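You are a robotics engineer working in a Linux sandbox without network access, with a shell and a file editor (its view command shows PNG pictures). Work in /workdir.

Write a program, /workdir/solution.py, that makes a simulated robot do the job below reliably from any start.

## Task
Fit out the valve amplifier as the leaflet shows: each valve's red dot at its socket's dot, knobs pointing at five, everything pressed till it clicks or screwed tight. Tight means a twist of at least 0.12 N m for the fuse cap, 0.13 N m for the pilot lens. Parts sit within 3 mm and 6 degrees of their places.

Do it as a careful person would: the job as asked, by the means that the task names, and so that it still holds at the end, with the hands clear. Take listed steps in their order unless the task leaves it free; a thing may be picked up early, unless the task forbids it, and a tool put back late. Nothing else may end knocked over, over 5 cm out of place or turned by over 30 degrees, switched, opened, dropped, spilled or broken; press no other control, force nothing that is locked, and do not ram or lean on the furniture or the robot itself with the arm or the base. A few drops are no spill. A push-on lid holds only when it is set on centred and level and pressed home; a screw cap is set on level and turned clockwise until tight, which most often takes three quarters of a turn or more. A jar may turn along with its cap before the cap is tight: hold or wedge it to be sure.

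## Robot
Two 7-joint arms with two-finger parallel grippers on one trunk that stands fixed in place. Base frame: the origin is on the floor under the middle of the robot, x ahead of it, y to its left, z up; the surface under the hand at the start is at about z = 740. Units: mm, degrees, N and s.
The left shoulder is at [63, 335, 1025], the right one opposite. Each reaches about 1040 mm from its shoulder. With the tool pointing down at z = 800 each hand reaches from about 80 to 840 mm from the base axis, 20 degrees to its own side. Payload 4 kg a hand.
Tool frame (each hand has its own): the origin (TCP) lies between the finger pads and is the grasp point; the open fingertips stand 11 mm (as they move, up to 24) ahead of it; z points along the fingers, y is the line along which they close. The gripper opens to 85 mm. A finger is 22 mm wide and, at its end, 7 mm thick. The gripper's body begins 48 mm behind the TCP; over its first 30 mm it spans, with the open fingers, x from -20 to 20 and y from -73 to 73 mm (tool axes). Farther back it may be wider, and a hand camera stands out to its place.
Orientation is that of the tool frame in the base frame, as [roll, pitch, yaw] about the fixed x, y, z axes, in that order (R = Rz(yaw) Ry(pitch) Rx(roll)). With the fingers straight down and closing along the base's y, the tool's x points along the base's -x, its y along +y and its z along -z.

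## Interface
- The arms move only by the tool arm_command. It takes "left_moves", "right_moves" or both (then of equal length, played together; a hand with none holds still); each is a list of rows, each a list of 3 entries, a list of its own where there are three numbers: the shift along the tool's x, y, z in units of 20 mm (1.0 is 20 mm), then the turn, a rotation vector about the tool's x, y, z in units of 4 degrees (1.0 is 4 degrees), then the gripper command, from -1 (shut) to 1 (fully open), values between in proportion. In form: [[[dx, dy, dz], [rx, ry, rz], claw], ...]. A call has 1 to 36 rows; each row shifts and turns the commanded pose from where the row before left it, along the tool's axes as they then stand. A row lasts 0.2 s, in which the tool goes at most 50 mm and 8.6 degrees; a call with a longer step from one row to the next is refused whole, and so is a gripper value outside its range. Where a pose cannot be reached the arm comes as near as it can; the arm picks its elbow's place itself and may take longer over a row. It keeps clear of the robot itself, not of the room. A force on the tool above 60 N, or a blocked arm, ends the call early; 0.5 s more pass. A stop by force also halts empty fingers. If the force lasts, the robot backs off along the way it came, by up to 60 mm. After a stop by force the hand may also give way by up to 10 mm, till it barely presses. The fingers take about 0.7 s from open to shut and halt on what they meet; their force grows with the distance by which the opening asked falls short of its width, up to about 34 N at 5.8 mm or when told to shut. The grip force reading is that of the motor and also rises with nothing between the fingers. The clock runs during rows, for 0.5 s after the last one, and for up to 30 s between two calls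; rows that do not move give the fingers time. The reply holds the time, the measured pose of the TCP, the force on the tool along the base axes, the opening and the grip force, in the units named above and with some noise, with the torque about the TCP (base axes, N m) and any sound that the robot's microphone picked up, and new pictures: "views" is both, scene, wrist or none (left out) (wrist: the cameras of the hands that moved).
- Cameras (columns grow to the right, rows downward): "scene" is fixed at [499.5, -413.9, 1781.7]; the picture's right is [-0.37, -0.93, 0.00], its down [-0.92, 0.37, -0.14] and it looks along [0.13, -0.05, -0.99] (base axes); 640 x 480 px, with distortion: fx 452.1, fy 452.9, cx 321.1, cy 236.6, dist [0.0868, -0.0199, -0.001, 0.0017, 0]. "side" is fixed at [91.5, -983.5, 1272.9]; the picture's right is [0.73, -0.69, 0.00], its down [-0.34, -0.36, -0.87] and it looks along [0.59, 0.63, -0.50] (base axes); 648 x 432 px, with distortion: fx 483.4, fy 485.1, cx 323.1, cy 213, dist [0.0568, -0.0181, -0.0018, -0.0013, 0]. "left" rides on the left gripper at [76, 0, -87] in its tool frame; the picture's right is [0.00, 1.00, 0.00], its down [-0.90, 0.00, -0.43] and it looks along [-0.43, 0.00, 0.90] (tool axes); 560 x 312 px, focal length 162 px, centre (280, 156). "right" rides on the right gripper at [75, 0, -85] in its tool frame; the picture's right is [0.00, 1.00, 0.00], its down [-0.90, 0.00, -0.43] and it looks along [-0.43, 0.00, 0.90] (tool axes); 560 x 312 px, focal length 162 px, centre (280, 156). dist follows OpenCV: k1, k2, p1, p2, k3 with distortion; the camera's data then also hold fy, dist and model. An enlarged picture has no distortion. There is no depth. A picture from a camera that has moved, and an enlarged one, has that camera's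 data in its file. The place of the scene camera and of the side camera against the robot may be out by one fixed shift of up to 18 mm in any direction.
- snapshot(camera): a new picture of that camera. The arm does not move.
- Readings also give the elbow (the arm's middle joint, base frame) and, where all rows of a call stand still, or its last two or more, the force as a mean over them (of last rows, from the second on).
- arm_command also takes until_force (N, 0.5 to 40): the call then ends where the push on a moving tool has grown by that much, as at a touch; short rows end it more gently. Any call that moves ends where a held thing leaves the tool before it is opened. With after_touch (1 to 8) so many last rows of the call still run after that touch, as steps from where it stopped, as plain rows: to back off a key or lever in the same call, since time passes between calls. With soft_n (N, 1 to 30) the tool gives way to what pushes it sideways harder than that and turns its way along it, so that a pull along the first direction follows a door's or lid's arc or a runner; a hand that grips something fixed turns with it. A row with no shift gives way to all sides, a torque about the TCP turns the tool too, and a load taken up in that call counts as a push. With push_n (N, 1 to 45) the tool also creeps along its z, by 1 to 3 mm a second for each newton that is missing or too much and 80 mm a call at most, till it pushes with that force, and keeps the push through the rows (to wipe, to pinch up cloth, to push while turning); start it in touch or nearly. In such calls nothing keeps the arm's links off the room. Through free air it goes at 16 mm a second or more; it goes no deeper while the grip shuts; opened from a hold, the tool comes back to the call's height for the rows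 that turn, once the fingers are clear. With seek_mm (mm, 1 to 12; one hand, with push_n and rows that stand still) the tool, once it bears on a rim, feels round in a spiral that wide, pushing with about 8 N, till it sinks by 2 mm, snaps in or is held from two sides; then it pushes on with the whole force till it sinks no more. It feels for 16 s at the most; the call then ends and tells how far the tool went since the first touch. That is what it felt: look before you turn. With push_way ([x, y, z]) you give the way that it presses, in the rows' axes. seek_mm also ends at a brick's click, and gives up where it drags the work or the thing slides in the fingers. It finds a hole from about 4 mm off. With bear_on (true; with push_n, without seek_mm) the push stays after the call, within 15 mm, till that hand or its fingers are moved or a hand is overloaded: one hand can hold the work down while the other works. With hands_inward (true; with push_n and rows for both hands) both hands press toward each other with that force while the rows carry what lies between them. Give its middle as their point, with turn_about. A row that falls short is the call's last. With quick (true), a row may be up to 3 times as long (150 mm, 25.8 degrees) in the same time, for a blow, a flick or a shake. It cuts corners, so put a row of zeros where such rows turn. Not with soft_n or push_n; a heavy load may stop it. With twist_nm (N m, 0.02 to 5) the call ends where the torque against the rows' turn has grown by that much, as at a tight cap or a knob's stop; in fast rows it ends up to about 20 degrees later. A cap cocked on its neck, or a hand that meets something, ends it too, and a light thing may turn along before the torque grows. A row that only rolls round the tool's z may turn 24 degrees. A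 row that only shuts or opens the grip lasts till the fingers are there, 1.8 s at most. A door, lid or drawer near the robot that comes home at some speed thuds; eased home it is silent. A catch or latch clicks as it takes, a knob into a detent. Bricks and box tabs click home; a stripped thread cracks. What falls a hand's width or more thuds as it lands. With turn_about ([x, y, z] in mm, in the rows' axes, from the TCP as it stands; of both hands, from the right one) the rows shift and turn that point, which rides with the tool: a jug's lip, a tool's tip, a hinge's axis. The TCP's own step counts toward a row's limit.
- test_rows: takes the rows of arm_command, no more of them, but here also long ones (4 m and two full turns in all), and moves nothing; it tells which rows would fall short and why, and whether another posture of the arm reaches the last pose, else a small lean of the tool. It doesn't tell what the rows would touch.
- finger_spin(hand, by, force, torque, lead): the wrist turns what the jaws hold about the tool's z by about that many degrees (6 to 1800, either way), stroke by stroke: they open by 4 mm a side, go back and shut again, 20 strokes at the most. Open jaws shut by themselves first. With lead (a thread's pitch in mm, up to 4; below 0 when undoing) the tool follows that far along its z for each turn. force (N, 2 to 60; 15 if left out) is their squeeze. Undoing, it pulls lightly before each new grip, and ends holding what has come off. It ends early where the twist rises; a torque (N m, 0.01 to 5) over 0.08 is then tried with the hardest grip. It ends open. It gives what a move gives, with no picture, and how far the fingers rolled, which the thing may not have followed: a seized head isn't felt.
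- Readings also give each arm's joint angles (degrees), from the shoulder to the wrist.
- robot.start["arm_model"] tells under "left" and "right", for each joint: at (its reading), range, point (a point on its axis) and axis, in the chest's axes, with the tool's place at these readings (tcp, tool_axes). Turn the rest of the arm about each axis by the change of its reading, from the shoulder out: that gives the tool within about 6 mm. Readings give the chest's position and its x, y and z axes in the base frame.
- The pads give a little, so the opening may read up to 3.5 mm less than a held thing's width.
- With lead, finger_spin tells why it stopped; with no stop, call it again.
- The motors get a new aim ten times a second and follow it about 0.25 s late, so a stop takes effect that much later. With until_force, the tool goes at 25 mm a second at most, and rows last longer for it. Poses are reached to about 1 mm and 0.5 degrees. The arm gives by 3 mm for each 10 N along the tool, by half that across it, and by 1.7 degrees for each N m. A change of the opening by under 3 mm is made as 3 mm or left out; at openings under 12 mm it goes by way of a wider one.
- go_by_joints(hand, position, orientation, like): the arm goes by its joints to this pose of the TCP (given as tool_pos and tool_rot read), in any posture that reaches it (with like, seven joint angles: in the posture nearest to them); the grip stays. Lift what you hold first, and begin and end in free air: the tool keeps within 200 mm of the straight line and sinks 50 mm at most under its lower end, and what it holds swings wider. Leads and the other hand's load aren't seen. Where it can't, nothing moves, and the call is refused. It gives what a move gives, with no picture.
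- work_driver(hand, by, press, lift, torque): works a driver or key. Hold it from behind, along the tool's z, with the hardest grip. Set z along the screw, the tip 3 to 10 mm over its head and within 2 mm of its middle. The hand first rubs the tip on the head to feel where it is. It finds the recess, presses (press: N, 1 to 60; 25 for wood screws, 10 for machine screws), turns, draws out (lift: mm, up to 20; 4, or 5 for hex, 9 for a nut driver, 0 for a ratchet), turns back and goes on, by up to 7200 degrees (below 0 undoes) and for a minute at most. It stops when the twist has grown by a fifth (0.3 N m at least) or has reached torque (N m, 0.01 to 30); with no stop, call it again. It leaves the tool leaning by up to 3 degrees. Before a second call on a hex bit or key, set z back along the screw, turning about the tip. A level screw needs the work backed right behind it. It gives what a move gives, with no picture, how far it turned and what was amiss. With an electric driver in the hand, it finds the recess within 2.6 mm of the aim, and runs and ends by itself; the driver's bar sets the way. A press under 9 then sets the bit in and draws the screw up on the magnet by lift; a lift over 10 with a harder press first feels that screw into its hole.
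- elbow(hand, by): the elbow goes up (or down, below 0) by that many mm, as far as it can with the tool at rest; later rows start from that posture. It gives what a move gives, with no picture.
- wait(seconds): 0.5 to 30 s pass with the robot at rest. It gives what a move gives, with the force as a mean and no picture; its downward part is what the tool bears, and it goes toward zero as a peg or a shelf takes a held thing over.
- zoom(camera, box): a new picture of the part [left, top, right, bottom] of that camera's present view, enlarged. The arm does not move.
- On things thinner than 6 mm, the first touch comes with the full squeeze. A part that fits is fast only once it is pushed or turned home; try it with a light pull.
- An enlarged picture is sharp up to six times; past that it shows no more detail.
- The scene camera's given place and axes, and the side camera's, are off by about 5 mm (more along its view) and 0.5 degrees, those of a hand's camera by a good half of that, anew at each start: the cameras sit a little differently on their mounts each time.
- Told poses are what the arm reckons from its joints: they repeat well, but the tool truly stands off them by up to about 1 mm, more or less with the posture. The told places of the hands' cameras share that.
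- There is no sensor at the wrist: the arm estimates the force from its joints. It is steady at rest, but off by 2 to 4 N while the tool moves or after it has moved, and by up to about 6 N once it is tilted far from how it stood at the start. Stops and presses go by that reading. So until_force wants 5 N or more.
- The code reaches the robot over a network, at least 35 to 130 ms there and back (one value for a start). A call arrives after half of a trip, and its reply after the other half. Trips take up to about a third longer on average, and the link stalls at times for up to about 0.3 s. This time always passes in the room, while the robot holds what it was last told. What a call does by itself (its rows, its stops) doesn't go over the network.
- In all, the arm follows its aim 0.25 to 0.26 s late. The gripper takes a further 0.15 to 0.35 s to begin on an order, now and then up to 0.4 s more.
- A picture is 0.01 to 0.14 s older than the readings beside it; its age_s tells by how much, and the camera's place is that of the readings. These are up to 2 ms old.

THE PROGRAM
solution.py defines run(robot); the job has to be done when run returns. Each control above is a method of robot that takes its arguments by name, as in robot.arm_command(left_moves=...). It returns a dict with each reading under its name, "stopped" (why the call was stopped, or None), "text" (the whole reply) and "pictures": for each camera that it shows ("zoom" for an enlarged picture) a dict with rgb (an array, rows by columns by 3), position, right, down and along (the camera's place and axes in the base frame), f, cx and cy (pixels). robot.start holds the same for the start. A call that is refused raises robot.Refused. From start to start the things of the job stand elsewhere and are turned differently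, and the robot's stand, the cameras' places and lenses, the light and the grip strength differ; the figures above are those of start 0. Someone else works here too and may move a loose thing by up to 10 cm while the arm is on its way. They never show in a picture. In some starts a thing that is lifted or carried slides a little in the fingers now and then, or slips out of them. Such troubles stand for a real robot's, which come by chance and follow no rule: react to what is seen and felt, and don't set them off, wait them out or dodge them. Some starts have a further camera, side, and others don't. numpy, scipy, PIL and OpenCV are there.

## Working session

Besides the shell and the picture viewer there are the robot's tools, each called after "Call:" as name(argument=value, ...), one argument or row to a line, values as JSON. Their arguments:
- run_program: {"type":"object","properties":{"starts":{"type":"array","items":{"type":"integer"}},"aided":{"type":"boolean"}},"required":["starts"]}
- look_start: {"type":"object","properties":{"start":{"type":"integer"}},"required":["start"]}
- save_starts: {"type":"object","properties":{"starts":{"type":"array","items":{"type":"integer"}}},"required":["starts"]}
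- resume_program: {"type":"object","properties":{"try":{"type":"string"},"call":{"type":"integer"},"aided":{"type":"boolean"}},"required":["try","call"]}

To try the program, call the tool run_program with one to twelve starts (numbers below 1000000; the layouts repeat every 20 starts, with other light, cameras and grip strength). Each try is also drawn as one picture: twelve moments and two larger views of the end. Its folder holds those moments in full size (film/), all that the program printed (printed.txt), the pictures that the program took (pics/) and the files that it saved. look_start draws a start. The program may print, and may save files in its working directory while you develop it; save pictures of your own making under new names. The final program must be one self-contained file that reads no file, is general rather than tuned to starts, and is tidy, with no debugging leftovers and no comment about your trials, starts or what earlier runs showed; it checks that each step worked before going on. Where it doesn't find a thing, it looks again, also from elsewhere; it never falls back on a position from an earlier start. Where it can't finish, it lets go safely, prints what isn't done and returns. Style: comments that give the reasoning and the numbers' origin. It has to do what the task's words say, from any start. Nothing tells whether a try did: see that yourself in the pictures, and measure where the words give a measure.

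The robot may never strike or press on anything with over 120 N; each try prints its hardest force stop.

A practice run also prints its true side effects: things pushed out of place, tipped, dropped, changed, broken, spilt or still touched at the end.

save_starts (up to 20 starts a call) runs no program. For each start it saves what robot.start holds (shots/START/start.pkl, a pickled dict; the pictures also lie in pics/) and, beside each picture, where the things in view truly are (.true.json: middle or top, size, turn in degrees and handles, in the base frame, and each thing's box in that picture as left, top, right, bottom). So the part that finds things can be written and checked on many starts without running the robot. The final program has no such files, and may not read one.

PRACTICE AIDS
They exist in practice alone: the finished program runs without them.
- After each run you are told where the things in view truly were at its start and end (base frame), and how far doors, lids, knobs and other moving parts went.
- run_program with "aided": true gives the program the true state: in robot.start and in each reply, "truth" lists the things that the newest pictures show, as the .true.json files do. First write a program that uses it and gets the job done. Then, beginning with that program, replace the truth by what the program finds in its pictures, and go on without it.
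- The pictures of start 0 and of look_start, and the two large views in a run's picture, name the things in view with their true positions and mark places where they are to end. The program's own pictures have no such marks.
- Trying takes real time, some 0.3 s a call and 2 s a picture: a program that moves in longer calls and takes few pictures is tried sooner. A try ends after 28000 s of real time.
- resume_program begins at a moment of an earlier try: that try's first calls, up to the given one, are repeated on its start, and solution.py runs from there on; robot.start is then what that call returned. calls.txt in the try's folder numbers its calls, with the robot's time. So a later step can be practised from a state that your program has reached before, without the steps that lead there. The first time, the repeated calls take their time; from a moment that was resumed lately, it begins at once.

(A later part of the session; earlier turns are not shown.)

```bash
cd /workdir; cat src/30_pictures.py src/40_bench.py
```

```text
# ---------------------------------------------------------------- pictures


class Camera:
    """What is learnt about the hand camera at the start: how it truly sits on its mount (a shift,
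    and a turn in hundredths of a radian, along its own axes) and what it shows for neutral grey."""

    def __init__(self):
        self.error = np.zeros(6)
        self.neutral = vec(150, 150, 150)


class Picture:
    def __init__(self, data, camera, hand=None):
        self.rgb, self.f = data["rgb"], data["f"]
        self.centre = vec(data["cx"], data["cy"]) - 0.5  # array indices count from a pixel's middle
        self.told_eye = np.array(data["position"], float)
        self.told_axes = Rotation.from_matrix(np.c_[data["right"], data["down"], data["along"]]).as_matrix()
        self.camera, self.hand, self.layers = camera, hand, None
        self.correct(camera.error)
        self.grain = np.clip((self.eye[2] - 760) / max(-self.axes[2, 2], 0.5) / self.f, 0.1, 2)  # mm to a pixel

    def correct(self, error):
        self.eye = self.told_eye + self.told_axes @ error[:3]
        self.axes = self.told_axes @ Rotation.from_rotvec(error[3:] / 100).as_matrix()

    def pixels(self, points):
        q = (points - self.eye) @ self.axes
        return (self.f * q[..., :2] / np.maximum(q[..., 2:], 1) + self.centre).astype(np.float32)

    def on_level(self, pixels, z):
        ways = np.c_[(pixels - self.centre) / self.f, np.ones(len(pixels))] @ self.axes.T
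        return self.eye + ways * (z - self.eye[2]) / ways[:, 2:]

    def holds(self, points, border=2):
        pixels = self.pixels(points)
        return np.all((pixels > border) & (pixels < vec(*self.rgb.shape[1::-1]) - 1 - border), -1)

    def shows(self, points, others=()):
        shown = self.holds(points)
        for thing in [*others, self.hand] if self.hand else others:
            shown[shown] = ~thing.hides(points[shown], self.eye)
        return shown

    def prepare(self):
        """Lightness and two colour ratios as logarithms, which shade and exposure hardly change;
        from them, how well each pixel fits each of COLOURS, from -1 to 1."""
        if self.layers is not None:
            return
        rgb = cv2.GaussianBlur(self.rgb.astype(np.float32), (0, 0), 0.7)
        s = np.log((rgb + 3) / self.camera.neutral).astype(np.float32)
        unclipped = 1 - ramp(rgb.min(2), 205, 235)
        light, a, b = s.mean(2), (s[..., 0] - s[..., 1]) * unclipped, (s[..., 2] - s[..., 1]) * unclipped
        grey, pale = 1 - ramp(np.hypot(a, b), 0.06, 0.125), 1 - ramp(np.hypot(a, b), 0.16, 0.32)
        self.tone = np.dstack([light, a, b])
        red = ramp(a + 1.5 * np.minimum(b, 0), 0.22, 0.42)  # a valve's dot speaks neither for it nor against
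        self.layers = 2 * np.concatenate([
            grey + red / 2,
            grey * ramp(light, -1.35, -1.05) * (1 - ramp(light, -0.1, 0.3)) + red / 2,
            grey * ramp(light, -0.6, -0.25) + red / 2,
            pale * ramp(light, -0.8, -0.5),
            (1 - ramp(np.hypot(a - 0.03, b + 0.03), 0.09, 0.15)) * (1 - ramp(light, -0.75, -0.45)),
            pale * ramp(light, -0.35, -0.05),
            red,
            ramp(-a, 0.2, 0.5),
            ramp(a, 0.3, 0.4) * (1 - ramp(a + 1.5 * b, 0.3, 0.5)) * ramp(b, -0.6, -0.45),
            ramp(-a - b, 0.055, 0.1) * (1 - ramp(a, 0.28, 0.36)) * ramp(a, 0.07, 0.12),
            ramp(-b, 0.04, 0.14),
            ramp(light - cv2.GaussianBlur(light, (0, 0), 2.5 / self.grain), 0.02, 0.15)]).astype(np.float32) - 1

    def likeness(self, points, colours):
        self.prepare()
        pixels = self.pixels(points).reshape(-1, points.shape[-2], 2)
        pixels[..., 1] = np.clip(pixels[..., 1], 0, len(self.rgb) - 1) + colours * len(self.rgb)
        return cv2.remap(self.layers, pixels, None, cv2.INTER_LINEAR).reshape(points.shape[:-1])

    def tones(self, points):
        self.prepare()
        pixels = self.pixels(points).reshape(-1, points.shape[-2], 2)
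        return cv2.remap(self.tone, pixels, None, cv2.INTER_LINEAR, borderMode=cv2.BORDER_REPLICATE).reshape(points.shape)


class Sight:
    """What one picture should show of a thing, and how well it does."""

    def __init__(self, thing, picture, others):
        self.picture = picture
        skin, edges = thing.shape.seen_from(thing.local(picture.eye))
        self.skin = skin[picture.shows(thing.at(skin[:, :3]), others)]
        self.edges = edges[picture.shows(thing.at(edges[:, :3]), others)]
        self.share = self.skin[:, 4].sum() / (skin[:, 4].sum() + 1e-9) if len(self.edges) else 0.0
        self.pixel = np.linalg.norm(thing.middle - picture.eye) / picture.f

    def scores(self, feet, axes, blur):
        """For each trial pose: the colours' fit (-1 to 1) plus the contrast across the edges (0 to 1)."""
        def placed(local):
            return feet[:, None] + local @ axes.transpose(0, 2, 1)

        colours = self.picture.likeness(placed(self.skin[:, :3]), self.skin[:, 3])
        reach = self.edges[:, 3:6] * max(self.pixel, blur)
        jump = self.picture.tones(placed(self.edges[:, :3] + reach)) - self.picture.tones(placed(self.edges[:, :3] - reach))
        contrast = np.tanh(np.linalg.norm(jump * np.float32([1.5, 4, 4]), axis=-1))
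        return np.average(colours, 1, self.skin[:, 4]) + np.average(contrast, 1, self.edges[:, 6])

    def score(self, thing):
        return self.scores(thing.foot[None], thing.axes[None], 0)[0] if self.share else -1.0


def freedoms_of(thing, height=False):
    """The ways in which a thing at rest can be off: rows of a shift and a turn."""
    rows = [0, 1] + [2] * height
    if not thing.standing or not thing.shape.turned:
        rows.append(5)
    return np.eye(6)[rows]


def fit(thing, pictures, others=(), freedoms=None, step=2.0, finest=0.12):
    """The thing, moved to where it matches the pictures best: a pattern search with shrinking
    steps. A turn counts by how far it moves the thing's ends."""
    freedoms = freedoms_of(thing) if freedoms is None else freedoms
    pattern = grid(*[(0, -1, 1)] * len(freedoms)) @ freedoms
    sights = None
    for _ in range(40):
        if sights is None:
            sights = [s for s in (Sight(thing, p, others) for p in pictures) if s.share > 0.15]
        if not sights:
            thing = thing.moved(0)
            thing.score = -1.0
            break
        turnings = Rotation.from_rotvec(pattern[:, 3:] * step / thing.shape.size).as_matrix()
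        feet = thing.middle + pattern[:, :3] * step + turnings @ (thing.foot - thing.middle)
        axes = turnings @ thing.axes
        scores = np.average([s.scores(feet, axes, 0.6 * step) for s in sights], 0, [s.share for s in sights])
        best = int(np.argmax(scores))
        thing = Thing(thing.shape, feet[best], axes[best])
        thing.score = scores[best]
        if best == 0:
            if step <= finest * 1.1:
                break
            step /= 2
            sights = None if 0.4 < step <= 0.8 else sights
    return thing


def prominence(thing, pictures, others):
    """How much better the thing matches where it is than a little to either side. Unlike the score
    itself, that stays low on a patch that merely has its colour."""
    sights = [s for s in (Sight(thing, p, others) for p in pictures) if s.share > 0.15]
    feet = thing.foot + np.r_[[0 * UP], 6 * level(np.arange(0, 360, 45))]
    scores = np.mean([s.scores(feet, thing.axes[None], 0) for s in sights], 0) if sights else np.zeros(2)
    return scores[0] - scores[1:].mean()


def with_dot(part, pictures, others=()):
    """The standing valve, turned so that its x axis points to its red dots: one on the dome at two
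    thirds of the glass' radius, one on its side. None if neither shows."""
    shape, around = part.shape, level(np.arange(360.0))
    glass = np.linalg.norm(shape.solids[-1].corners[0, :2])
    dots = [(0.66 * glass, shape.length - 0.13 * glass, 0.42, 0.91), (*shape.dot, 1.0, 0.0)]
    found = np.zeros(3)
    for picture in pictures:
        for radius, height, outward, upward in dots:
            middles = part.at(around * radius + UP * height)
            slant = np.sum((around * outward + UP * upward) @ part.axes.T * unit(picture.eye - middles), 1)
            strips = middles[:, None] + np.linspace(-3, 3, 7)[:, None] * ((UP * outward - around * upward) @ part.axes.T)[:, None]
            red = (picture.likeness(strips, np.full(7, COLOURS.index("red"))).mean(1) + 1) / 2 * picture.shows(middles, others)
            peak = np.argmax(red * (slant > 0.3))
            if slant[peak] > 0.3 and red[peak] > 0.5 and red[peak] - red[[peak - 70, peak - 290]].max() > 0.35:
                near = around @ around[peak] > np.cos(5.5 / radius)  # a dot is 7 mm wide
                found += unit(red[near] @ around[near]) * (slant[peak] * radius) ** 2
    if not found.any():
        return None
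    return part.moved(0, turn(part.axes[:, 2], azimuth_of(found)))


def centred(valve, picture):
    """The standing valve, shifted and leant across the line of sight till its two long sides lie
    on edges that mirror each other. A dot's bearing is only as good as that: 0.2 mm make a degree."""
    shape, eye, step = valve.shape, valve.local(picture.eye), 0.125
    toward, dome = unit(eye * [1, 1, 0]), shape.solids[-1].corners[0]
    across, heights = np.cross(UP, toward), np.arange(15, dome[2])
    radii = np.where(heights < 31, shape.dot[0], dome[0])[:, None]
    near = radii / np.linalg.norm(eye[:2])
    edges = []
    for side in (-1, 1):
        outline = radii * (toward * near + side * across * np.sqrt(1 - near ** 2)) + np.outer(heights, UP)
        tones = ndimage.uniform_filter1d(picture.tones(valve.at(outline[:, None] + np.outer(np.arange(-48, 49) * step, across))), 5, 0)
        edge = np.tanh(np.linalg.norm(ndimage.gaussian_filter1d(tones, 1.5, 1, order=1) * [70, 140, 140], axis=-1))
        edges.append(edge - ndimage.uniform_filter1d(edge, 20, 1))
    shifts, outward = np.arange(-30, 31)[:, None], np.arange(-14, 9)
    mirrored = np.sum(edges[0][:, 48 + shifts - outward] * edges[1][:, 48 + shifts + outward], -1)
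    trials = grid(np.arange(-16, 17), np.arange(-24, 25))
    lines = np.clip(np.rint(trials[:, :1] + trials[:, 1:] * heights / shape.length).astype(int) + 30, 0, 60)
    shift, lean = trials[mirrored[np.arange(len(heights)), lines].sum(1).argmax()] * step
    return Thing(shape, valve.at(across * shift), valve.axes @ turn(toward, -np.degrees(lean / shape.length)))


def top_likeness(part, picture):
    """How much the end of a can or the cap that faces the camera speaks for the top being the closed
    one. The can's lid mirrors the bench round a small dark hole, and its open end is dark all over;
    the cap's hollow is three times as dark as its rim."""
    top = part.local(picture.eye)[2] > part.shape.length / 2
    ring = level(np.arange(0, 360.0, 15))
    middle, rim = (np.median(picture.tones(part.at(UP * part.shape.length * top + ring * radius))[:, 0]) for radius in (2, 8.5 + (part.shape is CAN)))
    return (2 * rim - middle if part.shape is CAN else middle - rim + 0.45) * (1 if top else -1)
# ---------------------------------------------------------------- what stands where

HOLDERS = {RACK: 1, STAND: 1, FUSE_BLOCK: 1}
KIT = {RECTIFIER: 1, POWER: 2, PREAMP: 3, CAN: 3, LENS: 1, KNOB: 3, CAP: 1, BULB: 1, FUSE: 1, RAIL: 2}
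BIG_VALVES = [RECTIFIER, POWER]
# Holes in the holders: x, y and the height at which a part's foot rests in them.
HOLES = {RACK: [(BIG_VALVES, x, y, 8) for x in (-60, 0, 60) for y in (-28, 28)]
         + [([PREAMP], x, y, 14) for x in (-60, 0, 60) for y in (-28, 28)],
         FUSE_BLOCK: [([FUSE], x, 0, 4) for x in (-30, 30)], STAND: []}
MAP_CORNER, MAP_SIZE = vec(150, -1100), np.array([850, 1300])  # the right arm's part of the bench
MAP_CELLS = grid(*[np.arange(0, n, 2) for n in MAP_SIZE]) + MAP_CORNER + 0.5
LEAST_SCORE = 0.55  # true matches score 0.7 to 1.6


def upright(shape, foot, yaw=0.0):
    return Thing(shape, foot, turn(UP, yaw))


def resting(shape, under, axes):
    """In this attitude, with its middle over the point `under` and its lowest point level with that."""
    low = (shape.hull - UP * shape.length / 2) @ axes[2]
    return Thing(shape, under - UP * low.min() - axes[:, 2] * shape.length / 2, axes)


def lying(shape, under, azimuth):
    """On its side, with its top toward the azimuth."""
    return resting(shape, under, turn(UP, azimuth) @ turn([0, 1, 0], 90 + shape.droop))


def rests_of(shape):
    """The ways in which a part can come to rest, each with the yaws that make a difference. A knob's
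    are the faces of its convex hull. The fuse and the cap have the same outline either way up."""
    sides = [(90 + shape.droop, 0)] if shape.turned else [(79, 180), *itertools.product([90], (62, -62, 117, -117)), (126, 78), (126, -78)]
    ways = [(90, 90)] if shape is RAIL else [(0, 0), *[(180, 0)] * (shape not in (FUSE, CAP)), *sides]
    return [[turn(UP, yaw) @ turn([0, 1, 0], tilt) @ turn(UP, spin) for yaw in ([0] if shape.turned and tilt % 180 == 0 else range(0, 360, 12))]
            for tilt, spin in ways]


def covers(thing, points, border=0.0):
    """Which of the points lie over or under the thing."""
    outline = cv2.convexHull(thing.at(thing.shape.hull)[:, :2].astype(np.float32))[:, 0]
    outward = unit((np.roll(outline, -1, 0) - outline) @ [[0, -1], [1, 0]])
    covered = np.linalg.norm(points[:, :2] - thing.middle[:2], axis=1) < thing.shape.size + border
    covered[covered] = (points[covered, :2] @ outward.T - np.sum(outward * outline, 1)).max(1) < border
    return covered


def overlap(one, other):
    """Whether two findings claim the same space. A part may stand in a holder or lie on it."""
    small, large = sorted((one, other), key=lambda t: t.shape.size)
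    if {one.shape, other.shape} == {STAND, RAIL}:
        return False
    if large.shape in HOLDERS and small.shape not in HOLDERS:
        return small.foot[2] < large.foot[2] + 2 + small.shape.radius * (not small.standing) and covers(large, small.middle[None])[0]
    core = small.at(UP * np.linspace(0.25, 0.75, 3)[:, None] * small.shape.length)
    return covers(large, core, 0.6 * small.shape.radius * small.shape.turned).any()


def template(thing, count=40):
    """A few points of the thing as seen from above, and a ring of points just outside it."""
    skin, _ = thing.shape.seen_from(thing.local(thing.middle + 350 * UP))
    total = np.cumsum(skin[:, 4])
    skin = skin[np.searchsorted(total, spread(count, 1) * total[-1])]
    hull, ways = thing.at(thing.shape.hull), level(np.arange(16) * 22.5)
    middle = thing.at(skin[:, :3]).mean(0)
    outside = middle + ways * (((hull - middle) @ ways.T).max(0) + 3)[:, None]
    return thing.at(skin[:, :3]), skin[:, 3], outside


def guesses(thing, yaws, spots, pictures, others, count):
    """Copies of the thing, which is given at the origin, on those spots and with those yaws at
    which its colours fit best."""
    inside, colours, outside = template(thing)
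< truncated lines 279-286 >
...ine = spots[(slant.argmin(1) == i) & np.isfinite(slant[:, i])]
        probe = np.r_[[[0, 0, 0]], level(np.arange(6) * 60.0) * min(thing.shape.radius / 2, 8)] + UP * inside[core, 2].mean()
        for part in np.array_split(mine, len(mine) // 20000 + 1) if len(mine) else []:
            part = part[picture.likeness(part[:, None] + probe, np.full(7, main)).mean(1) > -0.3]
            part = part[picture.shows(part + probe[0], others)]
            for yaw in yaws if len(part) else []:
                turning = turn(UP, yaw).T
                score = (picture.likeness(part[:, None] + inside @ turning, colours).mean(1)
                         - 0.4 * picture.likeness(part[:, None] + outside @ turning, np.full(len(outside), main)).mean(1))
                rows.append(np.c_[part, 0 * score + yaw, score][score > 0.35])
    rows, found = np.concatenate(rows), []
    while len(rows) and len(found) < count:
        best = rows[rows[:, 4].argmax()]
        turning = turn(UP, best[3])
        found.append(Thing(thing.shape, best[:3] + turning @ thing.foot, turning @ thing.axes))
        apart = np.linalg.norm(rows[:, :2] - best[:2], axis=1) > max(0.8 * thing.shape.radius, 0.3 * thing.shape.length, 6)
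        rows = rows[apart | (np.abs(wrap(rows[:, 3] - best[3])) > 50) & (not thing.standing or thing.shape in HOLDERS)]
    return found


def steepest_views(cells, pictures, limit):
    """Each picture with the cells that it looks down on more steeply than the others do, and than the limit (a sine)."""
    slant = np.array([np.where(p.holds(cells), np.linalg.norm(unit(p.eye - cells)[:, :2], axis=1), 1) for p in pictures])
    best = np.where(slant.min(0) < limit, slant.argmin(0), -1)
    return [(p, np.flatnonzero(best == i)) for i, p in enumerate(pictures) if np.sum(best == i) > 100]


class Bench:
    """The chassis, the things that are known to be round it, and whatever else is in the way."""

    def __init__(self, chassis):
        self.chassis, self.level = chassis, chassis.foot[2] - PLATE
        self.ledge = Thing(LEDGE, chassis.foot, chassis.axes)
        self.loose, self.fitted, self.mistaken = [], [], []
        self.clutter = np.zeros(MAP_SIZE // 2, bool)
        self.common = self.marks = None  # the bench's colours and the edges on it, as first seen

    def things(self, *but):
        return [t for t in [self.chassis, self.ledge, *self.loose, *self.fitted] if t not in but]

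    def parts(self, *shapes):
        return [t for t in self.loose if t.shape in shapes]

    def missing(self, shape):
        return {**HOLDERS, **KIT}[shape] - sum(t.shape is shape for t in self.loose + self.fitted)

    def replace(self, old, new=None):
        self.loose = [t for t in self.loose if t is not old] + ([new] if new else [])

    def free_spots(self, step, leftmost):
        spots = self.chassis.at(np.insert(grid(np.arange(-470, 125, step), np.arange(-540, leftmost, step)), 2, -PLATE, 1))
        for thing in [self.chassis, *self.loose]:
            spots = spots[~covers(thing, spots)]
        return spots

    def refit(self, thing, pictures, step=2.0):
        """Fits the thing to the two pictures that look down on it most steeply."""
        pictures = [p for p in pictures if p.shows(np.array([thing.foot, thing.middle, thing.top])).all()]
        pictures.sort(key=lambda p: angle_between(p.eye - thing.middle, UP))
        return fit(thing, pictures[:2], self.things(thing, self.ledge), step=step, finest=0.25)

    def recognise(self, part, pictures):
        """The best reading of a part in close pictures. From afar the two big valves look alike, and
        what lies may have been taken end for end, or may be propped up on something."""
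        shapes, others = BIG_VALVES if part.shape in BIG_VALVES else [part.shape], self.things(part, self.ledge)
        shapes = [s for s in shapes if s is part.shape or KIT[s] > sum(t.shape is s for t in self.fitted)]
        if part.standing:
            readings = [fit(Thing(s, part.foot, part.axes), pictures, others) for s in shapes]
            # Only a view from the side shows a valve's height and its base.
            return max(readings, key=lambda t: Sight(t, pictures[-1], others).score(t) + 0.1 * (t.shape is part.shape))
        way, under = azimuth_of(part.axes[:, 2]), self.ground(part.middle[None])[0]
        trials = [lying(shape, under + level(way) * slide, way + flip + skew) for shape in shapes
                  for flip in (0, 180) for slide, skew in ((0, 0), (-8, 0), (8, 0), (0, -15), (0, 15))]
        flat = fit(max((fit(t, pictures[:1], others, finest=0.5) for t in trials), key=lambda t: t.score), pictures, others, step=1)
        propped = fit(flat, pictures, others, np.r_[freedoms_of(flat, True), [[0, 0, 0, *flat.axes[:, 1]]]])
        return propped if propped.score > flat.score + 0.15 and propped.middle[2] > flat.middle[2] + 2 else flat

    def ground(self, points):
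        """The points, at the height of what a part would lie on there."""
        points = np.insert(points[:, :2], 2, self.level, 1)
        for thing in [*self.parts(*HOLDERS), self.chassis]:
            points[covers(thing, points, -2), 2] = thing.at(thing.shape.solids[0].corners)[:, 2].max()
        return points

    def merit(self, reading, views, others):
        """Score and prominence, but less where little of the part is in sight, or where it would be sunk in something."""
        core = reading.middle + 0.6 * (reading.at(reading.shape.hull[::9]) - reading.middle) + 2 * UP
        sunk = core[:, 2].min() < self.level or any(t.contains(core) for t in [self.chassis, *self.fitted])
        hidden = np.mean([1 - Sight(reading, view, others).share for view in views])
        return reading.score + prominence(reading, views, others) - hidden - 2 * sunk

    def make_out(self, part, views):
        """The best reading of a part that may rest any way up, on anything, and only roughly there.
        The first view is from above and is seldom blocked, so it weighs most in the sifting."""
        shape, others, found = part.shape, self.things(part, self.ledge), []
        merit = functools.partial(self.merit, views=views, others=others)
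        spots = self.ground(part.middle[:2] + grid(*[np.linspace(-1, 1, 17) * (14 + 0.4 * shape.size)] * 2))
        spots = spots[views[0].shows(spots + UP * min(shape.radius, 10), [self.chassis, *self.fitted])]
        for attitudes in rests_of(shape) if len(spots) else []:
            trials = []
            for axes in attitudes:
                sights = [Sight(resting(shape, np.median(spots, 0), axes), view, []) for view in views]
                feet, scores = spots + resting(shape, 0 * UP, axes).foot, np.zeros(len(spots))
                for sight in [s for s in sights[:1] + sights if s.share]:
                    scores += sight.scores(feet, axes[None], min(2, shape.radius / 3))
                trials.append((np.max(scores), Thing(shape, feet[np.argmax(scores)], axes)))
            for _, trial in sorted(trials, key=lambda t: -t[0])[:2 + 4 * shape.turned]:
                found.append(fit(trial, views, others, freedoms_of(trial, True), min(4, shape.radius / 2), 1))
        if found:
            best = max(found, key=merit)
            flat = fit(resting(shape, self.ground(best.middle[None])[0], best.axes), views, others, step=1)
            free = fit(best, views, others, np.r_[np.eye(6)[:3], np.c_[np.zeros((3, 3)), best.axes.T][:3 - shape.turned]], finest=0.25)
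            found = [(merit(flat), flat), (merit(free) - 0.25, free)]
        if part.standing or shape.turned and not part.inverted:
            plain = self.recognise(part, views)  # it may be in a holder's hole, too
            found.append((merit(plain) + 0.1, plain))
        value, best = max(found, key=lambda f: f[0], default=(0, None))
        return best if value > 0.7 else None

    def candidates(self, shape, pictures, widely):
        # From 390 mm left of the chassis on lie the guitar's own knobs, which look like parts from afar.
        spots = self.free_spots(5 if shape in HOLDERS else 2.5, 540 if widely else 480 if shape in BIG_VALVES else 390)
        holes = [holder.at(vec(*place)) + vec(*off, 0) for holder in self.parts(*HOLDERS)
                 for shapes, *place in HOLES[holder.shape] if shape in shapes for off in grid(*[(-4, -2, 0, 2, 4)] * 2)]
        trials = [(upright(shape, 0 * UP), [0], np.array(holes), 1)] if holes else []
        if shape in HOLDERS:
            trials.append((upright(shape, 0 * UP), range(0, 180, 10), spots, 2))
        elif shape is not FUSE:
            trials.append((upright(shape, 0 * UP), [0] if shape.turned else range(0, 360, 20), spots, 1))
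        if shape.turned and (widely or shape not in (CAP, BULB, FUSE)):
            trials.append((lying(shape, 0 * UP, 0), range(0, 360, 15), spots, 2))
        return [guess for thing, yaws, where, times in trials
                for guess in guesses(thing, yaws, where, pictures, self.things(self.ledge), times * (self.missing(shape) + 5))]

    def search(self, pictures, widely=False):
        """Adds the best matches for the missing things. Large and plain ones go first, since a small
        part also matches a patch of a large one; the two big valves compete with each other."""
        for shapes in ([RACK], [STAND], [FUSE_BLOCK], [LENS], [KNOB], [CAN], BIG_VALVES, [PREAMP], [CAP], [BULB], [FUSE]):
            found = [self.refit(t, pictures, 4.0 if shape in HOLDERS else 2.0) for shape in shapes if self.missing(shape) > 0
                     for t in self.candidates(shape, pictures, widely)
                     if not any(m.shape is shape and m.standing == t.standing and overlap(t, m) for m in self.mistaken)]
            for thing in sorted(found, key=lambda t: -t.score):
                if thing.score < LEAST_SCORE or self.missing(thing.shape) < 1 or any(overlap(thing, t) for t in self.loose):
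                    continue
                if thing.shape.dot and thing.standing and not with_dot(thing, pictures):
                    continue
                # The ledge is of nearly the same wood as the holders.
                if thing.shape in HOLDERS and covers(self.ledge, thing.at(thing.shape.hull), -18).any():
                    continue
                if thing.shape is STAND and self.missing(RAIL) > widely and not any(r.score > 0 for r in self.rails_in(thing, pictures)):
                    continue
                self.loose.append(thing)
            for stand in self.parts(STAND) if shapes == [STAND] else []:
                self.loose += self.rails_in(stand, pictures)[:self.missing(RAIL)]

    def rails_in(self, stand, pictures):
        """The rails in the stand that are not known yet, the best match first and those out of sight last."""
        rails = [self.refit(upright(RAIL, stand.at(vec(x, 0, 4)), stand.yaw + 90), pictures, 4.0) for x in (-24, 24)]
        rails = [r for r in rails if not -1 < r.score < LEAST_SCORE and not any(overlap(r, t) for t in self.parts(RAIL))]
        return sorted(rails, key=lambda r: -r.score)

    def gone(self, pictures, *but):
        """The known things that these pictures show plainly not to be where they were."""
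        found = []
        for thing in self.parts(*HOLDERS, *KIT):
            sights = [Sight(thing, p, self.things(thing, self.ledge)) for p in pictures
                      if thing not in but and p.holds(thing.middle) and angle_between(p.eye - thing.middle, UP) < 45]
            plain = [s.picture for s in sights if s.share > 0.7]
            if plain:
                now = self.refit(thing, plain, 1.0)
                if -1 < now.score < LEAST_SCORE - 0.2 or np.linalg.norm(now.middle - thing.middle) > 4:
                    found.append(thing)
        return found

    def edges_in(self, pictures, border):
        """The cells of the bench, the plate and the holders that show an edge, but for those within
        `border` cells of a known thing or a holder's hole."""
        cells, (edges, bare) = self.ground(MAP_CELLS) + 3 * UP, np.zeros((2, len(MAP_CELLS)), bool)
        for picture, mine in steepest_views(cells, pictures, 0.75):
            picture.prepare()
            jumps = np.linalg.norm(cv2.morphologyEx(picture.tone, cv2.MORPH_GRADIENT, np.ones((3, 3))) * [1, 2, 2], axis=-1)
            jumps = jumps[tuple(np.int32(picture.pixels(cells[mine]) + 0.5).T[::-1])]
            edges[mine] = jumps > 0.12 + 2 * np.median(jumps)  # the median is the picture's grain
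            bare[mine] = picture.shows(cells[mine], self.things())
        for holder in self.parts(RACK, FUSE_BLOCK):
            for shapes, *place in HOLES[holder.shape]:
                bare &= np.linalg.norm(MAP_CELLS - holder.at(vec(*place))[:2], axis=1) > 0.75 * shapes[0].radius
        return edges.reshape(MAP_SIZE // 2) & ndimage.minimum_filter(bare.reshape(MAP_SIZE // 2), 2 * border + 1)

    def novelties(self, shape, pictures, near):
        """Guesses at a part that has fallen: the patches of new edges, those first that are of its
        size and near the point."""
        edges = self.edges_in(pictures, 2) & ~self.marks
        labels, count = ndimage.label(ndimage.binary_dilation(edges, iterations=2 + 4 * (shape is RAIL)))
        areas = ndimage.sum(edges, labels, np.arange(count) + 1)
        middles = 2 * np.reshape(ndimage.center_of_mass(edges, labels, np.arange(count) + 1), (-1, 2)) + MAP_CORNER
        costs = np.abs(np.log(areas / shape.size ** 1.5)) + np.linalg.norm(middles - near[:2], axis=1) / 150
        return [upright(shape, self.ground(middles[i:i + 1])[0]) for i in np.argsort(costs) if areas[i] > 8]

    def map_clutter(self, pictures):
        """The bench and the mats are the common colours; any other patch is something standing there."""
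        cells, views = np.insert(MAP_CELLS, 2, self.level + 12, 1), []
        for picture, mine in steepest_views(cells, pictures, 0.55):
            mine = mine[:len(mine) // 100 * 100]
            colour = picture.tones(cells[mine].reshape(-1, 100, 3)).reshape(-1, 3)[:, 1:]
            views.append((picture, mine, tuple(np.clip(colour * 50 + 50, 0, 99).astype(int).T)))
        if self.common is None:
            counts = np.zeros((100, 100))
            for picture, mine, (a, b) in views:
                np.add.at(counts, (a[::7], b[::7]), picture.shows(cells[mine[::7]], self.things()))
            self.common = ndimage.binary_dilation(counts > 0.002 * counts.sum(), iterations=2)
            self.marks = ndimage.binary_dilation(self.edges_in(pictures, 0), iterations=2)
        odd = self.clutter.ravel().copy()
        for picture, mine, bins in views:
            odd[mine] = ~self.common[bins]
            mine = mine[odd[mine]]
            odd[mine] = picture.shows(cells[mine], self.things())
        for thing in self.loose:
            odd[odd] = ~covers(thing, cells[odd], 4)
        self.clutter = ndimage.binary_opening(odd.reshape(self.clutter.shape), np.ones((3, 3)))
```

```bash
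cd /workdir; sed -n 66,82p src/40_bench.py; cat src/45_relief.py src/50_arm.py src/55_holds.py
```

```text
    outside = middle + ways * (((hull - middle) @ ways.T).max(0) + 3)[:, None]
    return thing.at(skin[:, :3]), skin[:, 3], outside


def guesses(thing, yaws, spots, pictures, others, count):
    """Copies of the thing, which is given at the origin, on those spots and with those yaws at
    which its colours fit best."""
    inside, colours, outside = template(thing)
    core = np.argsort(np.linalg.norm(inside[:, :2], axis=1))[:12]
    main = np.bincount(colours[core].astype(int)).argmax()
    eyes = np.array([p.eye for p in pictures])
    slant = np.linalg.norm(spots[:, None, :2] - eyes[:, :2], axis=-1) / (eyes[:, 2] - spots[:, 2:])
    slant[~np.array([p.holds(spots + thing.middle, 12) for p in pictures]).T] = np.inf
    rows = [np.zeros((0, 5))]
    for i, picture in enumerate(pictures):
        mine = spots[(slant.argmin(1) == i) & np.isfinite(slant[:, i])]
        probe = np.r_[[[0, 0, 0]], level(np.arange(6) * 60.0) * min(thing.shape.radius / 2, 8)] + UP * inside[core, 2].mean()
@functools.lru_cache(64)
def heights_of(thing):
    """For each solid of the thing: the map's cells under it and the height of its top there."""
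    found = []
    for solid in thing.shape.solids:
        corners = thing.at(solid.corners)[:, :2] - MAP_CORNER
        low, high = np.clip([corners.min(0), corners.max(0) + 2], 0, MAP_SIZE).astype(int)
        cells = grid(np.arange(low[0], high[0]), np.arange(low[1], high[1]))
        enter, leave = solid.crossing(thing.local(np.insert(cells + MAP_CORNER, 2, 0, 1)), thing.axes[2:])
        found.append((tuple(cells[leave > enter].astype(int).T), leave[leave > enter]))
    return found


class Relief:
    """Heights above the bench in cells of 1 mm, grown sideways by each of MARGINS. What is above
    them is clear, and stays clear on the way straight up."""

    MARGINS = (1, 2, 3, 5, 10)

    def __init__(self, level_z, things=(), clutter=None):
        self.level = float(level_z)
        heights = np.zeros(MAP_SIZE, np.uint8)
        if clutter is not None:
            heights[:] = 25 * np.kron(clutter, np.ones((2, 2), np.uint8))  # the guitar's knobs and their block
            heights[:, -150:] = 100  # the guitar
        for thing in things:
            for cells, top in heights_of(thing):
                heights[cells] = np.maximum(heights[cells], np.clip(np.ceil(top - level_z), 0, 255))
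        self.grown = {m: cv2.dilate(heights, cv2.getStructuringElement(cv2.MORPH_ELLIPSE, (2 * m + 1,) * 2)) for m in self.MARGINS}

    def under(self, points, margin):
        cells = np.clip(np.rint(points[..., :2] - MAP_CORNER.astype(np.float32)).astype(np.int32), 0, MAP_SIZE - 1)
        return self.level + self.grown[margin][cells[..., 0], cells[..., 1]]

    def gaps(self, points, positions, axes, margin):
        """For each tool pose, how far the tool's points are above the grown relief."""
        frames = np.float32(np.concatenate([axes, (positions - [*MAP_CORNER, self.level])[..., None]], -1))
        points, gaps = np.float32(np.insert(points, 3, 1, 1).T), []
        for i in range(0, len(frames), 20):
            x, y, z = frames[i:i + 20].transpose(1, 0, 2) @ points
            gaps += list((z - cv2.remap(self.grown[margin], y, x, cv2.INTER_NEAREST, borderMode=cv2.BORDER_REPLICATE)).min(1))
        return np.array(gaps)

    def room(self, points, positions, axes):
        """For each tool pose, the widest margin (up to 5) that it keeps; 0 if it would touch."""
        room, clear = np.zeros(len(positions)), np.arange(len(positions))
        for margin in self.MARGINS[:-1]:
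            clear = clear[self.gaps(points, positions[clear], axes[clear], margin) > 1 + 0.2 * margin]
            room[clear] = margin
        return room
# ---------------------------------------------------------------- the arm


def fingertip(width):
    """How far the fingertips stand ahead of the TCP: they swing on links 57 mm long."""
    return np.sqrt(57.15 ** 2 - (width / 2 - 5.5) ** 2) - 32.5


@functools.lru_cache(None)
def fingers(width):
    tip, solids = fingertip(width), []
    for side in (-1, 1):
        for half, thickness, back in ((11, 8, (0, 18)), (11, 11, (18, 28)), (12, 14, (28, 38)), (19.5, 14, (38, 62)),
                                      (13.5, 23, (40, 45)), (13.5, 31, (45, 62))):
            solids.append(block((-half, half), (side * width / 2, side * (width / 2 + thickness)),
                                (tip - back[1], tip - back[0]), step=3 if half < 13 else 6))
    return Shape("fingers", *solids)


# The gripper's body, the wrist and the camera, in the tool's frame.
BODY = Shape("hand", block((-20, 20), (-66, 66), (-95, -48)), drum(-360, -78, 47), block((40, 100), (-26, 26), (-115, -72)))


@functools.lru_cache(None)
def hand_points(*widths):
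    return np.concatenate([BODY.hull[::3]] + [fingers(round(w)).hull for w in widths])


class Arm:
    """The right arm. Rows are steps from the pose last asked for, so that pose is kept in `aim`."""

    def __init__(self, robot):
        self.robot, self.camera, self.clicked = robot, Camera(), False
        self.shunned = []  # poses at which a grip has failed
        self.read(robot.start)
        self.aim, self.opening = (self.position, self.axes), self.width
        self.first = Picture(robot.start["pictures"]["right"], self.camera)
        self.eye, self.eye_axes = (self.first.eye - self.position) @ self.axes, self.axes.T @ self.first.axes
        model, chest = robot.start["arm_model"]["right"], np.array(robot.start["chest position"])
        base, shoulder, _, elbow, _, wrist, _ = np.array(model["point"])
        shoulder = vec(*base[:2], shoulder[2])
        self.shoulder = chest + shoulder @ np.array(robot.start["chest axes"])
        self.nimble = self.shoulder + vec(450, -150, -50)  # here the joints are in the middle of their ranges
        self.links = np.linalg.norm([elbow - shoulder, wrist - elbow, model["tcp"] - wrist], axis=1)

    def read(self, reply):
        self.position = np.array(reply["right_tool_pos"], float)
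        self.axes = Rotation.from_euler("xyz", reply["right_tool_rot"], degrees=True).as_matrix()
        self.width, self.force = reply["right_width"], np.array(reply["right_force"])
        self.stopped, self.clock, self.elbow = reply["stopped"] or "", reply["clock"], np.array(reply["right_elbow"])
        self.clicked |= "heard: snap" in reply["text"]
        return reply

    def wrist_joints(self, positions, axes):
        """Reach to spare, and about the last three joints' angles with the elbow up."""
        upper, fore, hand = self.links
        fingers_way = axes[..., 2]
        line = positions - hand * fingers_way - self.shoulder
        distance = np.linalg.norm(line, axis=-1, keepdims=True)
        side = unit(np.cross(UP, line))
        bend = np.arccos(np.clip((distance ** 2 + fore ** 2 - upper ** 2) / (2 * distance * fore), -1, 1))
        forearm = unit(line) * np.cos(bend) + np.cross(side, unit(line)) * np.sin(bend)
        hinge = unit(np.cross(forearm, fingers_way))

        def angle(a, b, about):
            return np.degrees(np.arctan2(np.sum(np.cross(a, b) * about, -1), np.sum(a * b, -1)))

        spare = np.minimum(upper + fore - distance[..., 0], distance[..., 0] - 270)
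        return spare, angle(side, hinge, -forearm), angle(forearm, fingers_way, hinge), angle(hinge, -axes[..., 1], -fingers_way)

    def reaches(self, positions, axes, slack=1.0):
        """The limits are 175, 117 and 175 degrees; the arm picks its elbow itself, hence the margins.
        A nearly straight wrist has to whirl round at every sideways move: it is kept for full stretch."""
        spare, q5, q6, q7 = self.wrist_joints(positions, axes)
        bent = q6 > np.where((spare < 60 - 35 * slack) & (np.abs(q5) < 25 - 10 * slack), 6 + 2 * slack, 18 + 8 * slack)
        return (spare > 5 * slack) & (np.abs(q5) < 125 - 15 * slack) & bent & (q6 < 116 - 4 * slack) & (np.abs(q7) < 170 - 15 * slack)

    def send(self, rows, **options):
        claw = float(np.clip(self.opening / 42.5 - 1, -1, 1))
        self.read(self.robot.arm_command(right_moves=[[*row, claw] for row in rows], views="none", **options))
        if self.stopped or "push_n" in options:
            self.aim = self.position, self.axes

    def rest(self, rows=1, **options):
        self.send([[[0, 0, 0], [0, 0, 0]]] * rows, **options)

    def follow(self, poses, step=40.0, **options):
        """Goes through the poses in straight lines. Returns False if a stop ended that early."""
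        rows, (position, axes) = [], self.aim
        for goal, goal_axes in poses:
            turning = Rotation.from_matrix(axes.T @ goal_axes).as_rotvec()
            n = int(max(np.linalg.norm(goal - position) / step, np.degrees(np.linalg.norm(turning)) / 8.4)) + 1
            for _ in range(n):
                rows.append([(axes.T @ (goal - position) / n / 20).tolist(), (np.degrees(turning) / n / 4).tolist()])
                axes = axes @ Rotation.from_rotvec(turning / n).as_matrix()
            position = goal
        rows += [[[0, 0, 0], [0, 0, 0]]] * 2  # the arm is still creeping half a second after its last step
        for first in range(0, len(rows), 36):
            self.send(rows[first:first + 36], **options)
            if self.stopped:
                return False
        # The joints stick by up to 0.7 mm either way, so a reading corrects the aim only in part.
        error = Rotation.from_matrix(self.axes @ axes.T).as_rotvec()
        share = 0.3 if np.linalg.norm(self.position - position) < 4 and np.linalg.norm(error) < 0.04 else 1.0
        self.aim = position + share * (self.position - position), Rotation.from_rotvec(share * error).as_matrix() @ axes
        return True

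    def go(self, position, axes=None, step=40.0, **options):
        """A short straight move that has to arrive."""
        if not self.follow([(position, self.aim[1] if axes is None else axes)], step, **options):
            raise Trouble(self.stopped)

    def traverse(self, poses):
        """A long way that has to be gone to its end. The arm moves its joints as little as it can, so
        its elbow drifts out and down toward the boxes on the side bench, fastest with the hand tilted
        by 40 degrees or more. It is raised again at the end, and between short stretches of that kind."""
        first = 0
        for last, (_, axes) in enumerate(poses, 1):
            if last == len(poses) or last - first >= 4 and angle_between(axes[:, 2], -UP) > 40:
                if not self.follow(poses[first:last], 45):
                    raise Trouble(self.stopped)
                first, line = last, self.position - self.links[2] * self.axes[:, 2] - self.shoulder
                if angle_between(np.cross(line, self.elbow - self.shoulder), np.cross(line, UP)) > 30:
                    self.read(self.robot.elbow(hand="right", by=300))
                    self.aim = self.position, self.axes

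    def by_joints(self, position, axes):
        """Goes to the pose in a fresh posture, when rows have led a joint to its limit."""
        line, (_, q5, q6, q7) = position - self.shoulder, self.wrist_joints(position, axes)
        try:
            self.read(self.robot.go_by_joints(
                hand="right", position=position.tolist(), orientation=Rotation.from_matrix(axes).as_euler("xyz", degrees=True).tolist(),
                like=[float(q) for q in (azimuth_of(line), 45, 0, 70, q5, q6, q7)]))
        except self.robot.Refused as refusal:
            raise Trouble(str(refusal)) from refusal
        self.aim = self.position, self.axes

    def feel(self, position, force=6.0):
        """Creeps toward the position; tells whether it touched something on the way."""
        return not self.follow([(position, self.aim[1])], 2.0, until_force=force)

    def press(self, force, rows=10, **options):
        """Pushes straight down, giving way sideways so that the part finds its own line."""
        self.rest(rows, push_n=force, push_way=(self.axes.T @ -UP).tolist(), **options)

    def grip(self, opening):
        self.opening = opening
        self.rest()

    def picture(self, point=None, across=170.0):
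        """An enlarged picture that is `across` mm high at the point."""
        seen = ((point - self.position) @ self.axes - self.eye) @ self.eye_axes
        scale, whole = self.first.f / max(seen[2], 1), vec(*self.first.rgb.shape[1::-1])
        half = whole / 2 * np.clip(across * scale / whole[1], 1 / 6, 1)
        middle = np.clip(self.first.centre + scale * seen[:2], half, whole - half)
        reply = self.robot.zoom(camera="right", box=[*(middle - half).tolist(), *(middle + half).tolist()])
        return Picture(reply["pictures"]["zoom"], self.camera, Thing(fingers(round(self.width)), self.position, self.axes))
# ---------------------------------------------------------------- ways to hold a part

# width: between the pads. depths: of the fingertips below the top, the best first. home: the
# foot's height over the plate when fitted. entry: how much higher it may first touch something.
# loose: how much higher it may rest when it is in its hole. push: the force that takes it
# home. ending: how one knows that it is there.
Handling = collections.namedtuple("Handling", "width depths home entry loose push ending")
HANDLING = {
    RECTIFIER: Handling(29, (34, 28, 22), 1.8, 12, 9, 30, "click"),
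    POWER: Handling(31, (34, 28, 22), 1.8, 12, 9, 30, "click"),
    PREAMP: Handling(21, (28, 22, 17), 1.5, 14, 6, 22, "click"),
    CAN: Handling(29, (26, 20), 4.5, 54, 1.5, 22, "click"),
    KNOB: Handling(12, (9, 7), 4, 12, 2, 18, "click"),
    BULB: Handling(10.5, (11, 9), 0, 10, 1, 10, "depth"),
    FUSE: Handling(6.3, (8, 6), -11.5, 21, 11, 8, "depth"),
    CAP: Handling(19.5, (11,), 3.2, 19, 4, 6, "tight"),
    LENS: Handling(19, (18, 15), 3, 23, 6, 6, "tight"),
    RAIL: Handling(9.5, (19,), -19.5, 21, 19, 20, "depth"),  # its bar feels square: 8 mm over flats, 11 over corners
}
GAPS = (3.5, 6, 10)  # between each open finger and the part

# The tool's pose in the part's frame, the width between the pads, and the opening on the way there.
Hold = collections.namedtuple("Hold", "position axes width opening")


def way_in(axes):
    """The steepest direction, upward, that leaves the part midway between the fingers."""
    return unit(UP - axes[..., 1] * axes[..., 2:, 1])


def rate_poses(positions, axes, width, arm, relief):
    """For each tool pose: what it costs to grip or let go there (infinite where the hand can't be),
    and the best opening."""
    costs, openings = np.full(positions.shape[:-1], np.inf), np.zeros(positions.shape[:-1])
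    trial = arm.reaches(positions, axes) & arm.reaches(positions + 60 * UP, axes, 0.5) & (axes[..., 2, 2] < 0)
    trial[trial] = relief.room(hand_points(width), positions[trial], axes[trial]) > 0
    rise = 30 - relief.gaps(hand_points(width + 20), positions[trial], axes[trial], 10)  # on the way there
    trial[trial] = arm.reaches(positions[trial] + np.outer(rise, UP), axes[trial], 0)
    for gap in GAPS:
        points, room = hand_points(width, width + 2 * gap), np.zeros(trial.shape)
        room[trial] = relief.room(points, positions[trial], axes[trial])
        tilted = (room > 0) & (np.abs(axes[..., 2, 1]) > 0.1)
        room[tilted] = np.minimum(room[tilted], relief.room(points, positions[tilted] + 25 * way_in(axes[tilted]), axes[tilted]))
        # Things are placed to about a millimetre, so the first few millimetres of room count most.
        cost = 10 / np.maximum(room, 1e-9) + 8 / gap
        better = (room > 0) & (cost < costs)
        costs[better], openings[better] = cost[better], width + 2 * gap
        trial &= room > 0
    for position, shunned_axes in arm.shunned:
        costs += 6 * (np.linalg.norm(positions - position, axis=-1) < 8) * (np.sum(axes * shunned_axes, (-2, -1)) > 2.9)
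    return costs + np.abs(arm.wrist_joints(positions, axes)[3]) / 150, openings


class Holds:
    """A table of holds. The fingers' middle line runs through `points`, and the tips reach `past` them."""

    def __init__(self, width, axes, points, past, costs):
        self.width, self.axes, self.costs = width, axes, costs
        self.positions = points - axes[..., 2] * (fingertip(width) - past)[..., None]

    def rate(self, part, arm, relief):
        return rate_poses(part.at(self.positions), part.axes @ self.axes, self.width, arm, relief)

    def best(self, costs, openings):
        """The least cost, with the holds' own added, and its hold."""
        costs = costs + self.costs
        i = np.unravel_index(costs.argmin(), costs.shape)
        return costs[i], Hold(self.positions[i], self.axes[i], self.width, openings[i])


@functools.lru_cache(None)
def top_holds(shape):
    """Holds of a standing part, a row for each heading. The closing line stays level, or the pads
    would tilt the part. A valve feels eight-sided, with a corner at its dot, and turns in the
    fingers unless it is held by two flats. A part that is screwed has to be on the tool's axis."""
    if shape is RAIL:
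        return rail_holds()
    how = HANDLING[shape]
    headings = np.arange(22.5, 360, 45) if shape.dot else np.arange(0, 360, 15) if shape.turned else vec(0, 180)
    pitch, depth = grid((0, 8, -8, 12, -12, 16, -16, 20, -20, 26, -26, 34, -34, 44, -44), how.depths).T
    past = np.minimum(10, 0.4 * depth)
    return Holds(how.width, attitude(headings[:, None], pitch), np.outer(shape.length - depth + past, UP), past, np.abs(pitch) / 12 + (max(how.depths) - depth) / 10)


def sets_down(shape, hold, down):
    """Whether the hand, in this hold, stays above the bench when the part's direction `down` points down."""
    under = 0 if down[2] < -0.7 else shape.length if down[2] > 0.7 else shape.hull[:, 1].max()
    points = hand_points(hold.width, hold.width + 20)
    lowest = hold.position @ down + (points @ (hold.axes.T @ down) - 0.06 * np.minimum(points[:, 2], 0)).max()  # it may be 3 degrees off
    return lowest < under - 1.5 and abs(hold.axes[:, 1] @ down) < 0.1


def underside(hold):
    """The direction across the part that points down when it is laid down from this hold."""
    return level(azimuth_of(hold.axes[:, 2]))


@functools.lru_cache(None)
def side_holds(shape, down):
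    """Holds across a part that lies with its azimuth `down` toward the bench, or stands on its head
    (None). Pitch counts from its top. Those that let it be stood up at once cost least, then those
    that let it be laid down. A knob may be caught by its skirt or by its pointer."""
    width, length = 31 if shape is KNOB else round(2 * shape.radius, 1), shape.length
    spins, pitches = (range(0, 360, 20), (126, 135, 145, 160, 180)) if down is None else (down + vec(0, 15, -15, 30, -30), (45, 54, 62, 70, 80, 90, 105, 120, 135))
    spin, flip, pitch, share, past = grid(spins, (0, 180), pitches, (0.3, 0.42, 0.55, 0.68, 0.8), (8, 5, 2.5, 0.5, -2, -4.5, -7, -9.5)[:8 if length < 35 else 4]).T
    axes = attitude(spin + flip, np.where(flip, -pitch, pitch))
    # Only a corner of the pads, 22 mm wide, reaches round a thin part. They cover its axis between these two marks.
    sine, cosine, lean = np.sin(np.radians(pitch)) + 1e-9, np.abs(np.cos(np.radians(pitch))) + 1e-9, np.where(pitch < 90, 1, -1)
    near, far, deep = np.maximum(-past / cosine, -11 / sine), np.minimum(11 / sine, 16), past * sine + 11 * cosine
    heights = share * length - lean * (near + far) / 2
    beyond = np.where(pitch < 90, length - heights, heights) * cosine + shape.radius * sine + past - fingertip(width)  # toward the palm
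    on_skirt = share * length - (far - near) / 2 < (9 if shape is KNOB else length)
    fits = (deep > 0.4) & (beyond < 44) & on_skirt
    costs = np.abs(pitch - 65) / 20 + 6 * np.abs(share - 0.55) + np.minimum(np.exp(1 - past / 2.5), 2.5) + 1 / np.maximum(deep, 0.4)
    costs += 0 if down is None else np.abs(spin - down) / 15
    holds = Holds(width, axes[fits], np.outer(heights[fits], UP), past[fits], costs[fits])
    for i, hold in enumerate(Hold(*pose, width, 0) for pose in zip(holds.positions, holds.axes)):
        holds.costs[i] += 0 if sets_down(shape, hold, -UP) else 6 if sets_down(shape, hold, underside(hold)) else 12
    return holds


@functools.lru_cache(None)
def end_holds(shape, down):
    """Holds of a lying part by its two ends, for one that has no room beside it. The pads, 22 mm
    wide, may be off its middle."""
    flip, lean, off, past = grid((1, -1), (0, 10, -10, 20, -20, 32, -32, 45, -45), (0, 3, -3, 6, -6), (6, 3, 0.8)).T
    closing, way = np.outer(flip, UP), level(down + lean)
    points = level(down + lean + 90) * off[:, None] + UP * shape.length / 2
    return Holds(shape.length, np.stack([np.cross(closing, way), closing, way], -1), points, past, 7 + np.abs(lean) / 20 + np.abs(off) / 3 + 3 / past)


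@functools.lru_cache(None)
def rail_holds():
    """Holds of a rail by the middle of its bar, a row for each lean along it. The stand is so far off
    that the hand may have to lean across the bar as well; the first column doesn't."""
    flip, pitch = grid((0, 180), (10, 18, 26, 34)).T
    roll = np.array(sorted(range(-30, 31, 2), key=abs))
    axes = attitude(flip[:, None], pitch[:, None], roll)
    return Holds(HANDLING[RAIL].width, axes, UP * 136 + 0 * axes[..., 2], np.full(axes.shape[:2], 15.0), pitch[:, None] / 20 + np.abs(roll) / 4)


def far_holds(part, outward):
    """Holds of a part at the end of the arm's reach, with the fingers nearly in line with the forearm
    and their lowest corner just above the bench. A part that lies askew will turn between them."""
    pitch, past, lift = grid(range(24, 60, 2), (6, 2), (2, 4, 7)).T
    axes, hull = attitude(outward, pitch), part.at(part.shape.hull)
    heights = hull[:, 2].min() + lift + 11 * np.sin(np.radians(pitch)) + past * np.cos(np.radians(pitch))
    points = part.middle + np.outer(heights - part.middle[2], UP)
    return Holds(np.ptp(hull @ level(outward + 90)), part.axes.T @ axes, part.local(points), past, 8 + pitch / 12 + 3 / past + lift / 10)


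def holds_for(part, shoulder):
    """The tables of holds that suit the part as it rests."""
    down, line = round(azimuth_of(-part.axes[2])), part.middle - shoulder
    if part.standing:
        tables = [top_holds(part.shape)]
    elif part.inverted:
        tables = [side_holds(part.shape, None)]
    else:
        tables = [side_holds(part.shape, down)] + ([end_holds(part.shape, down)] if part.shape.length < 65 else [])
    # Up to 850 mm from the shoulder the hand can still lean by as little as 25 degrees.
    return tables + ([far_holds(part, azimuth_of(line))] if np.linalg.norm(line[:2]) > 850 else [])
```

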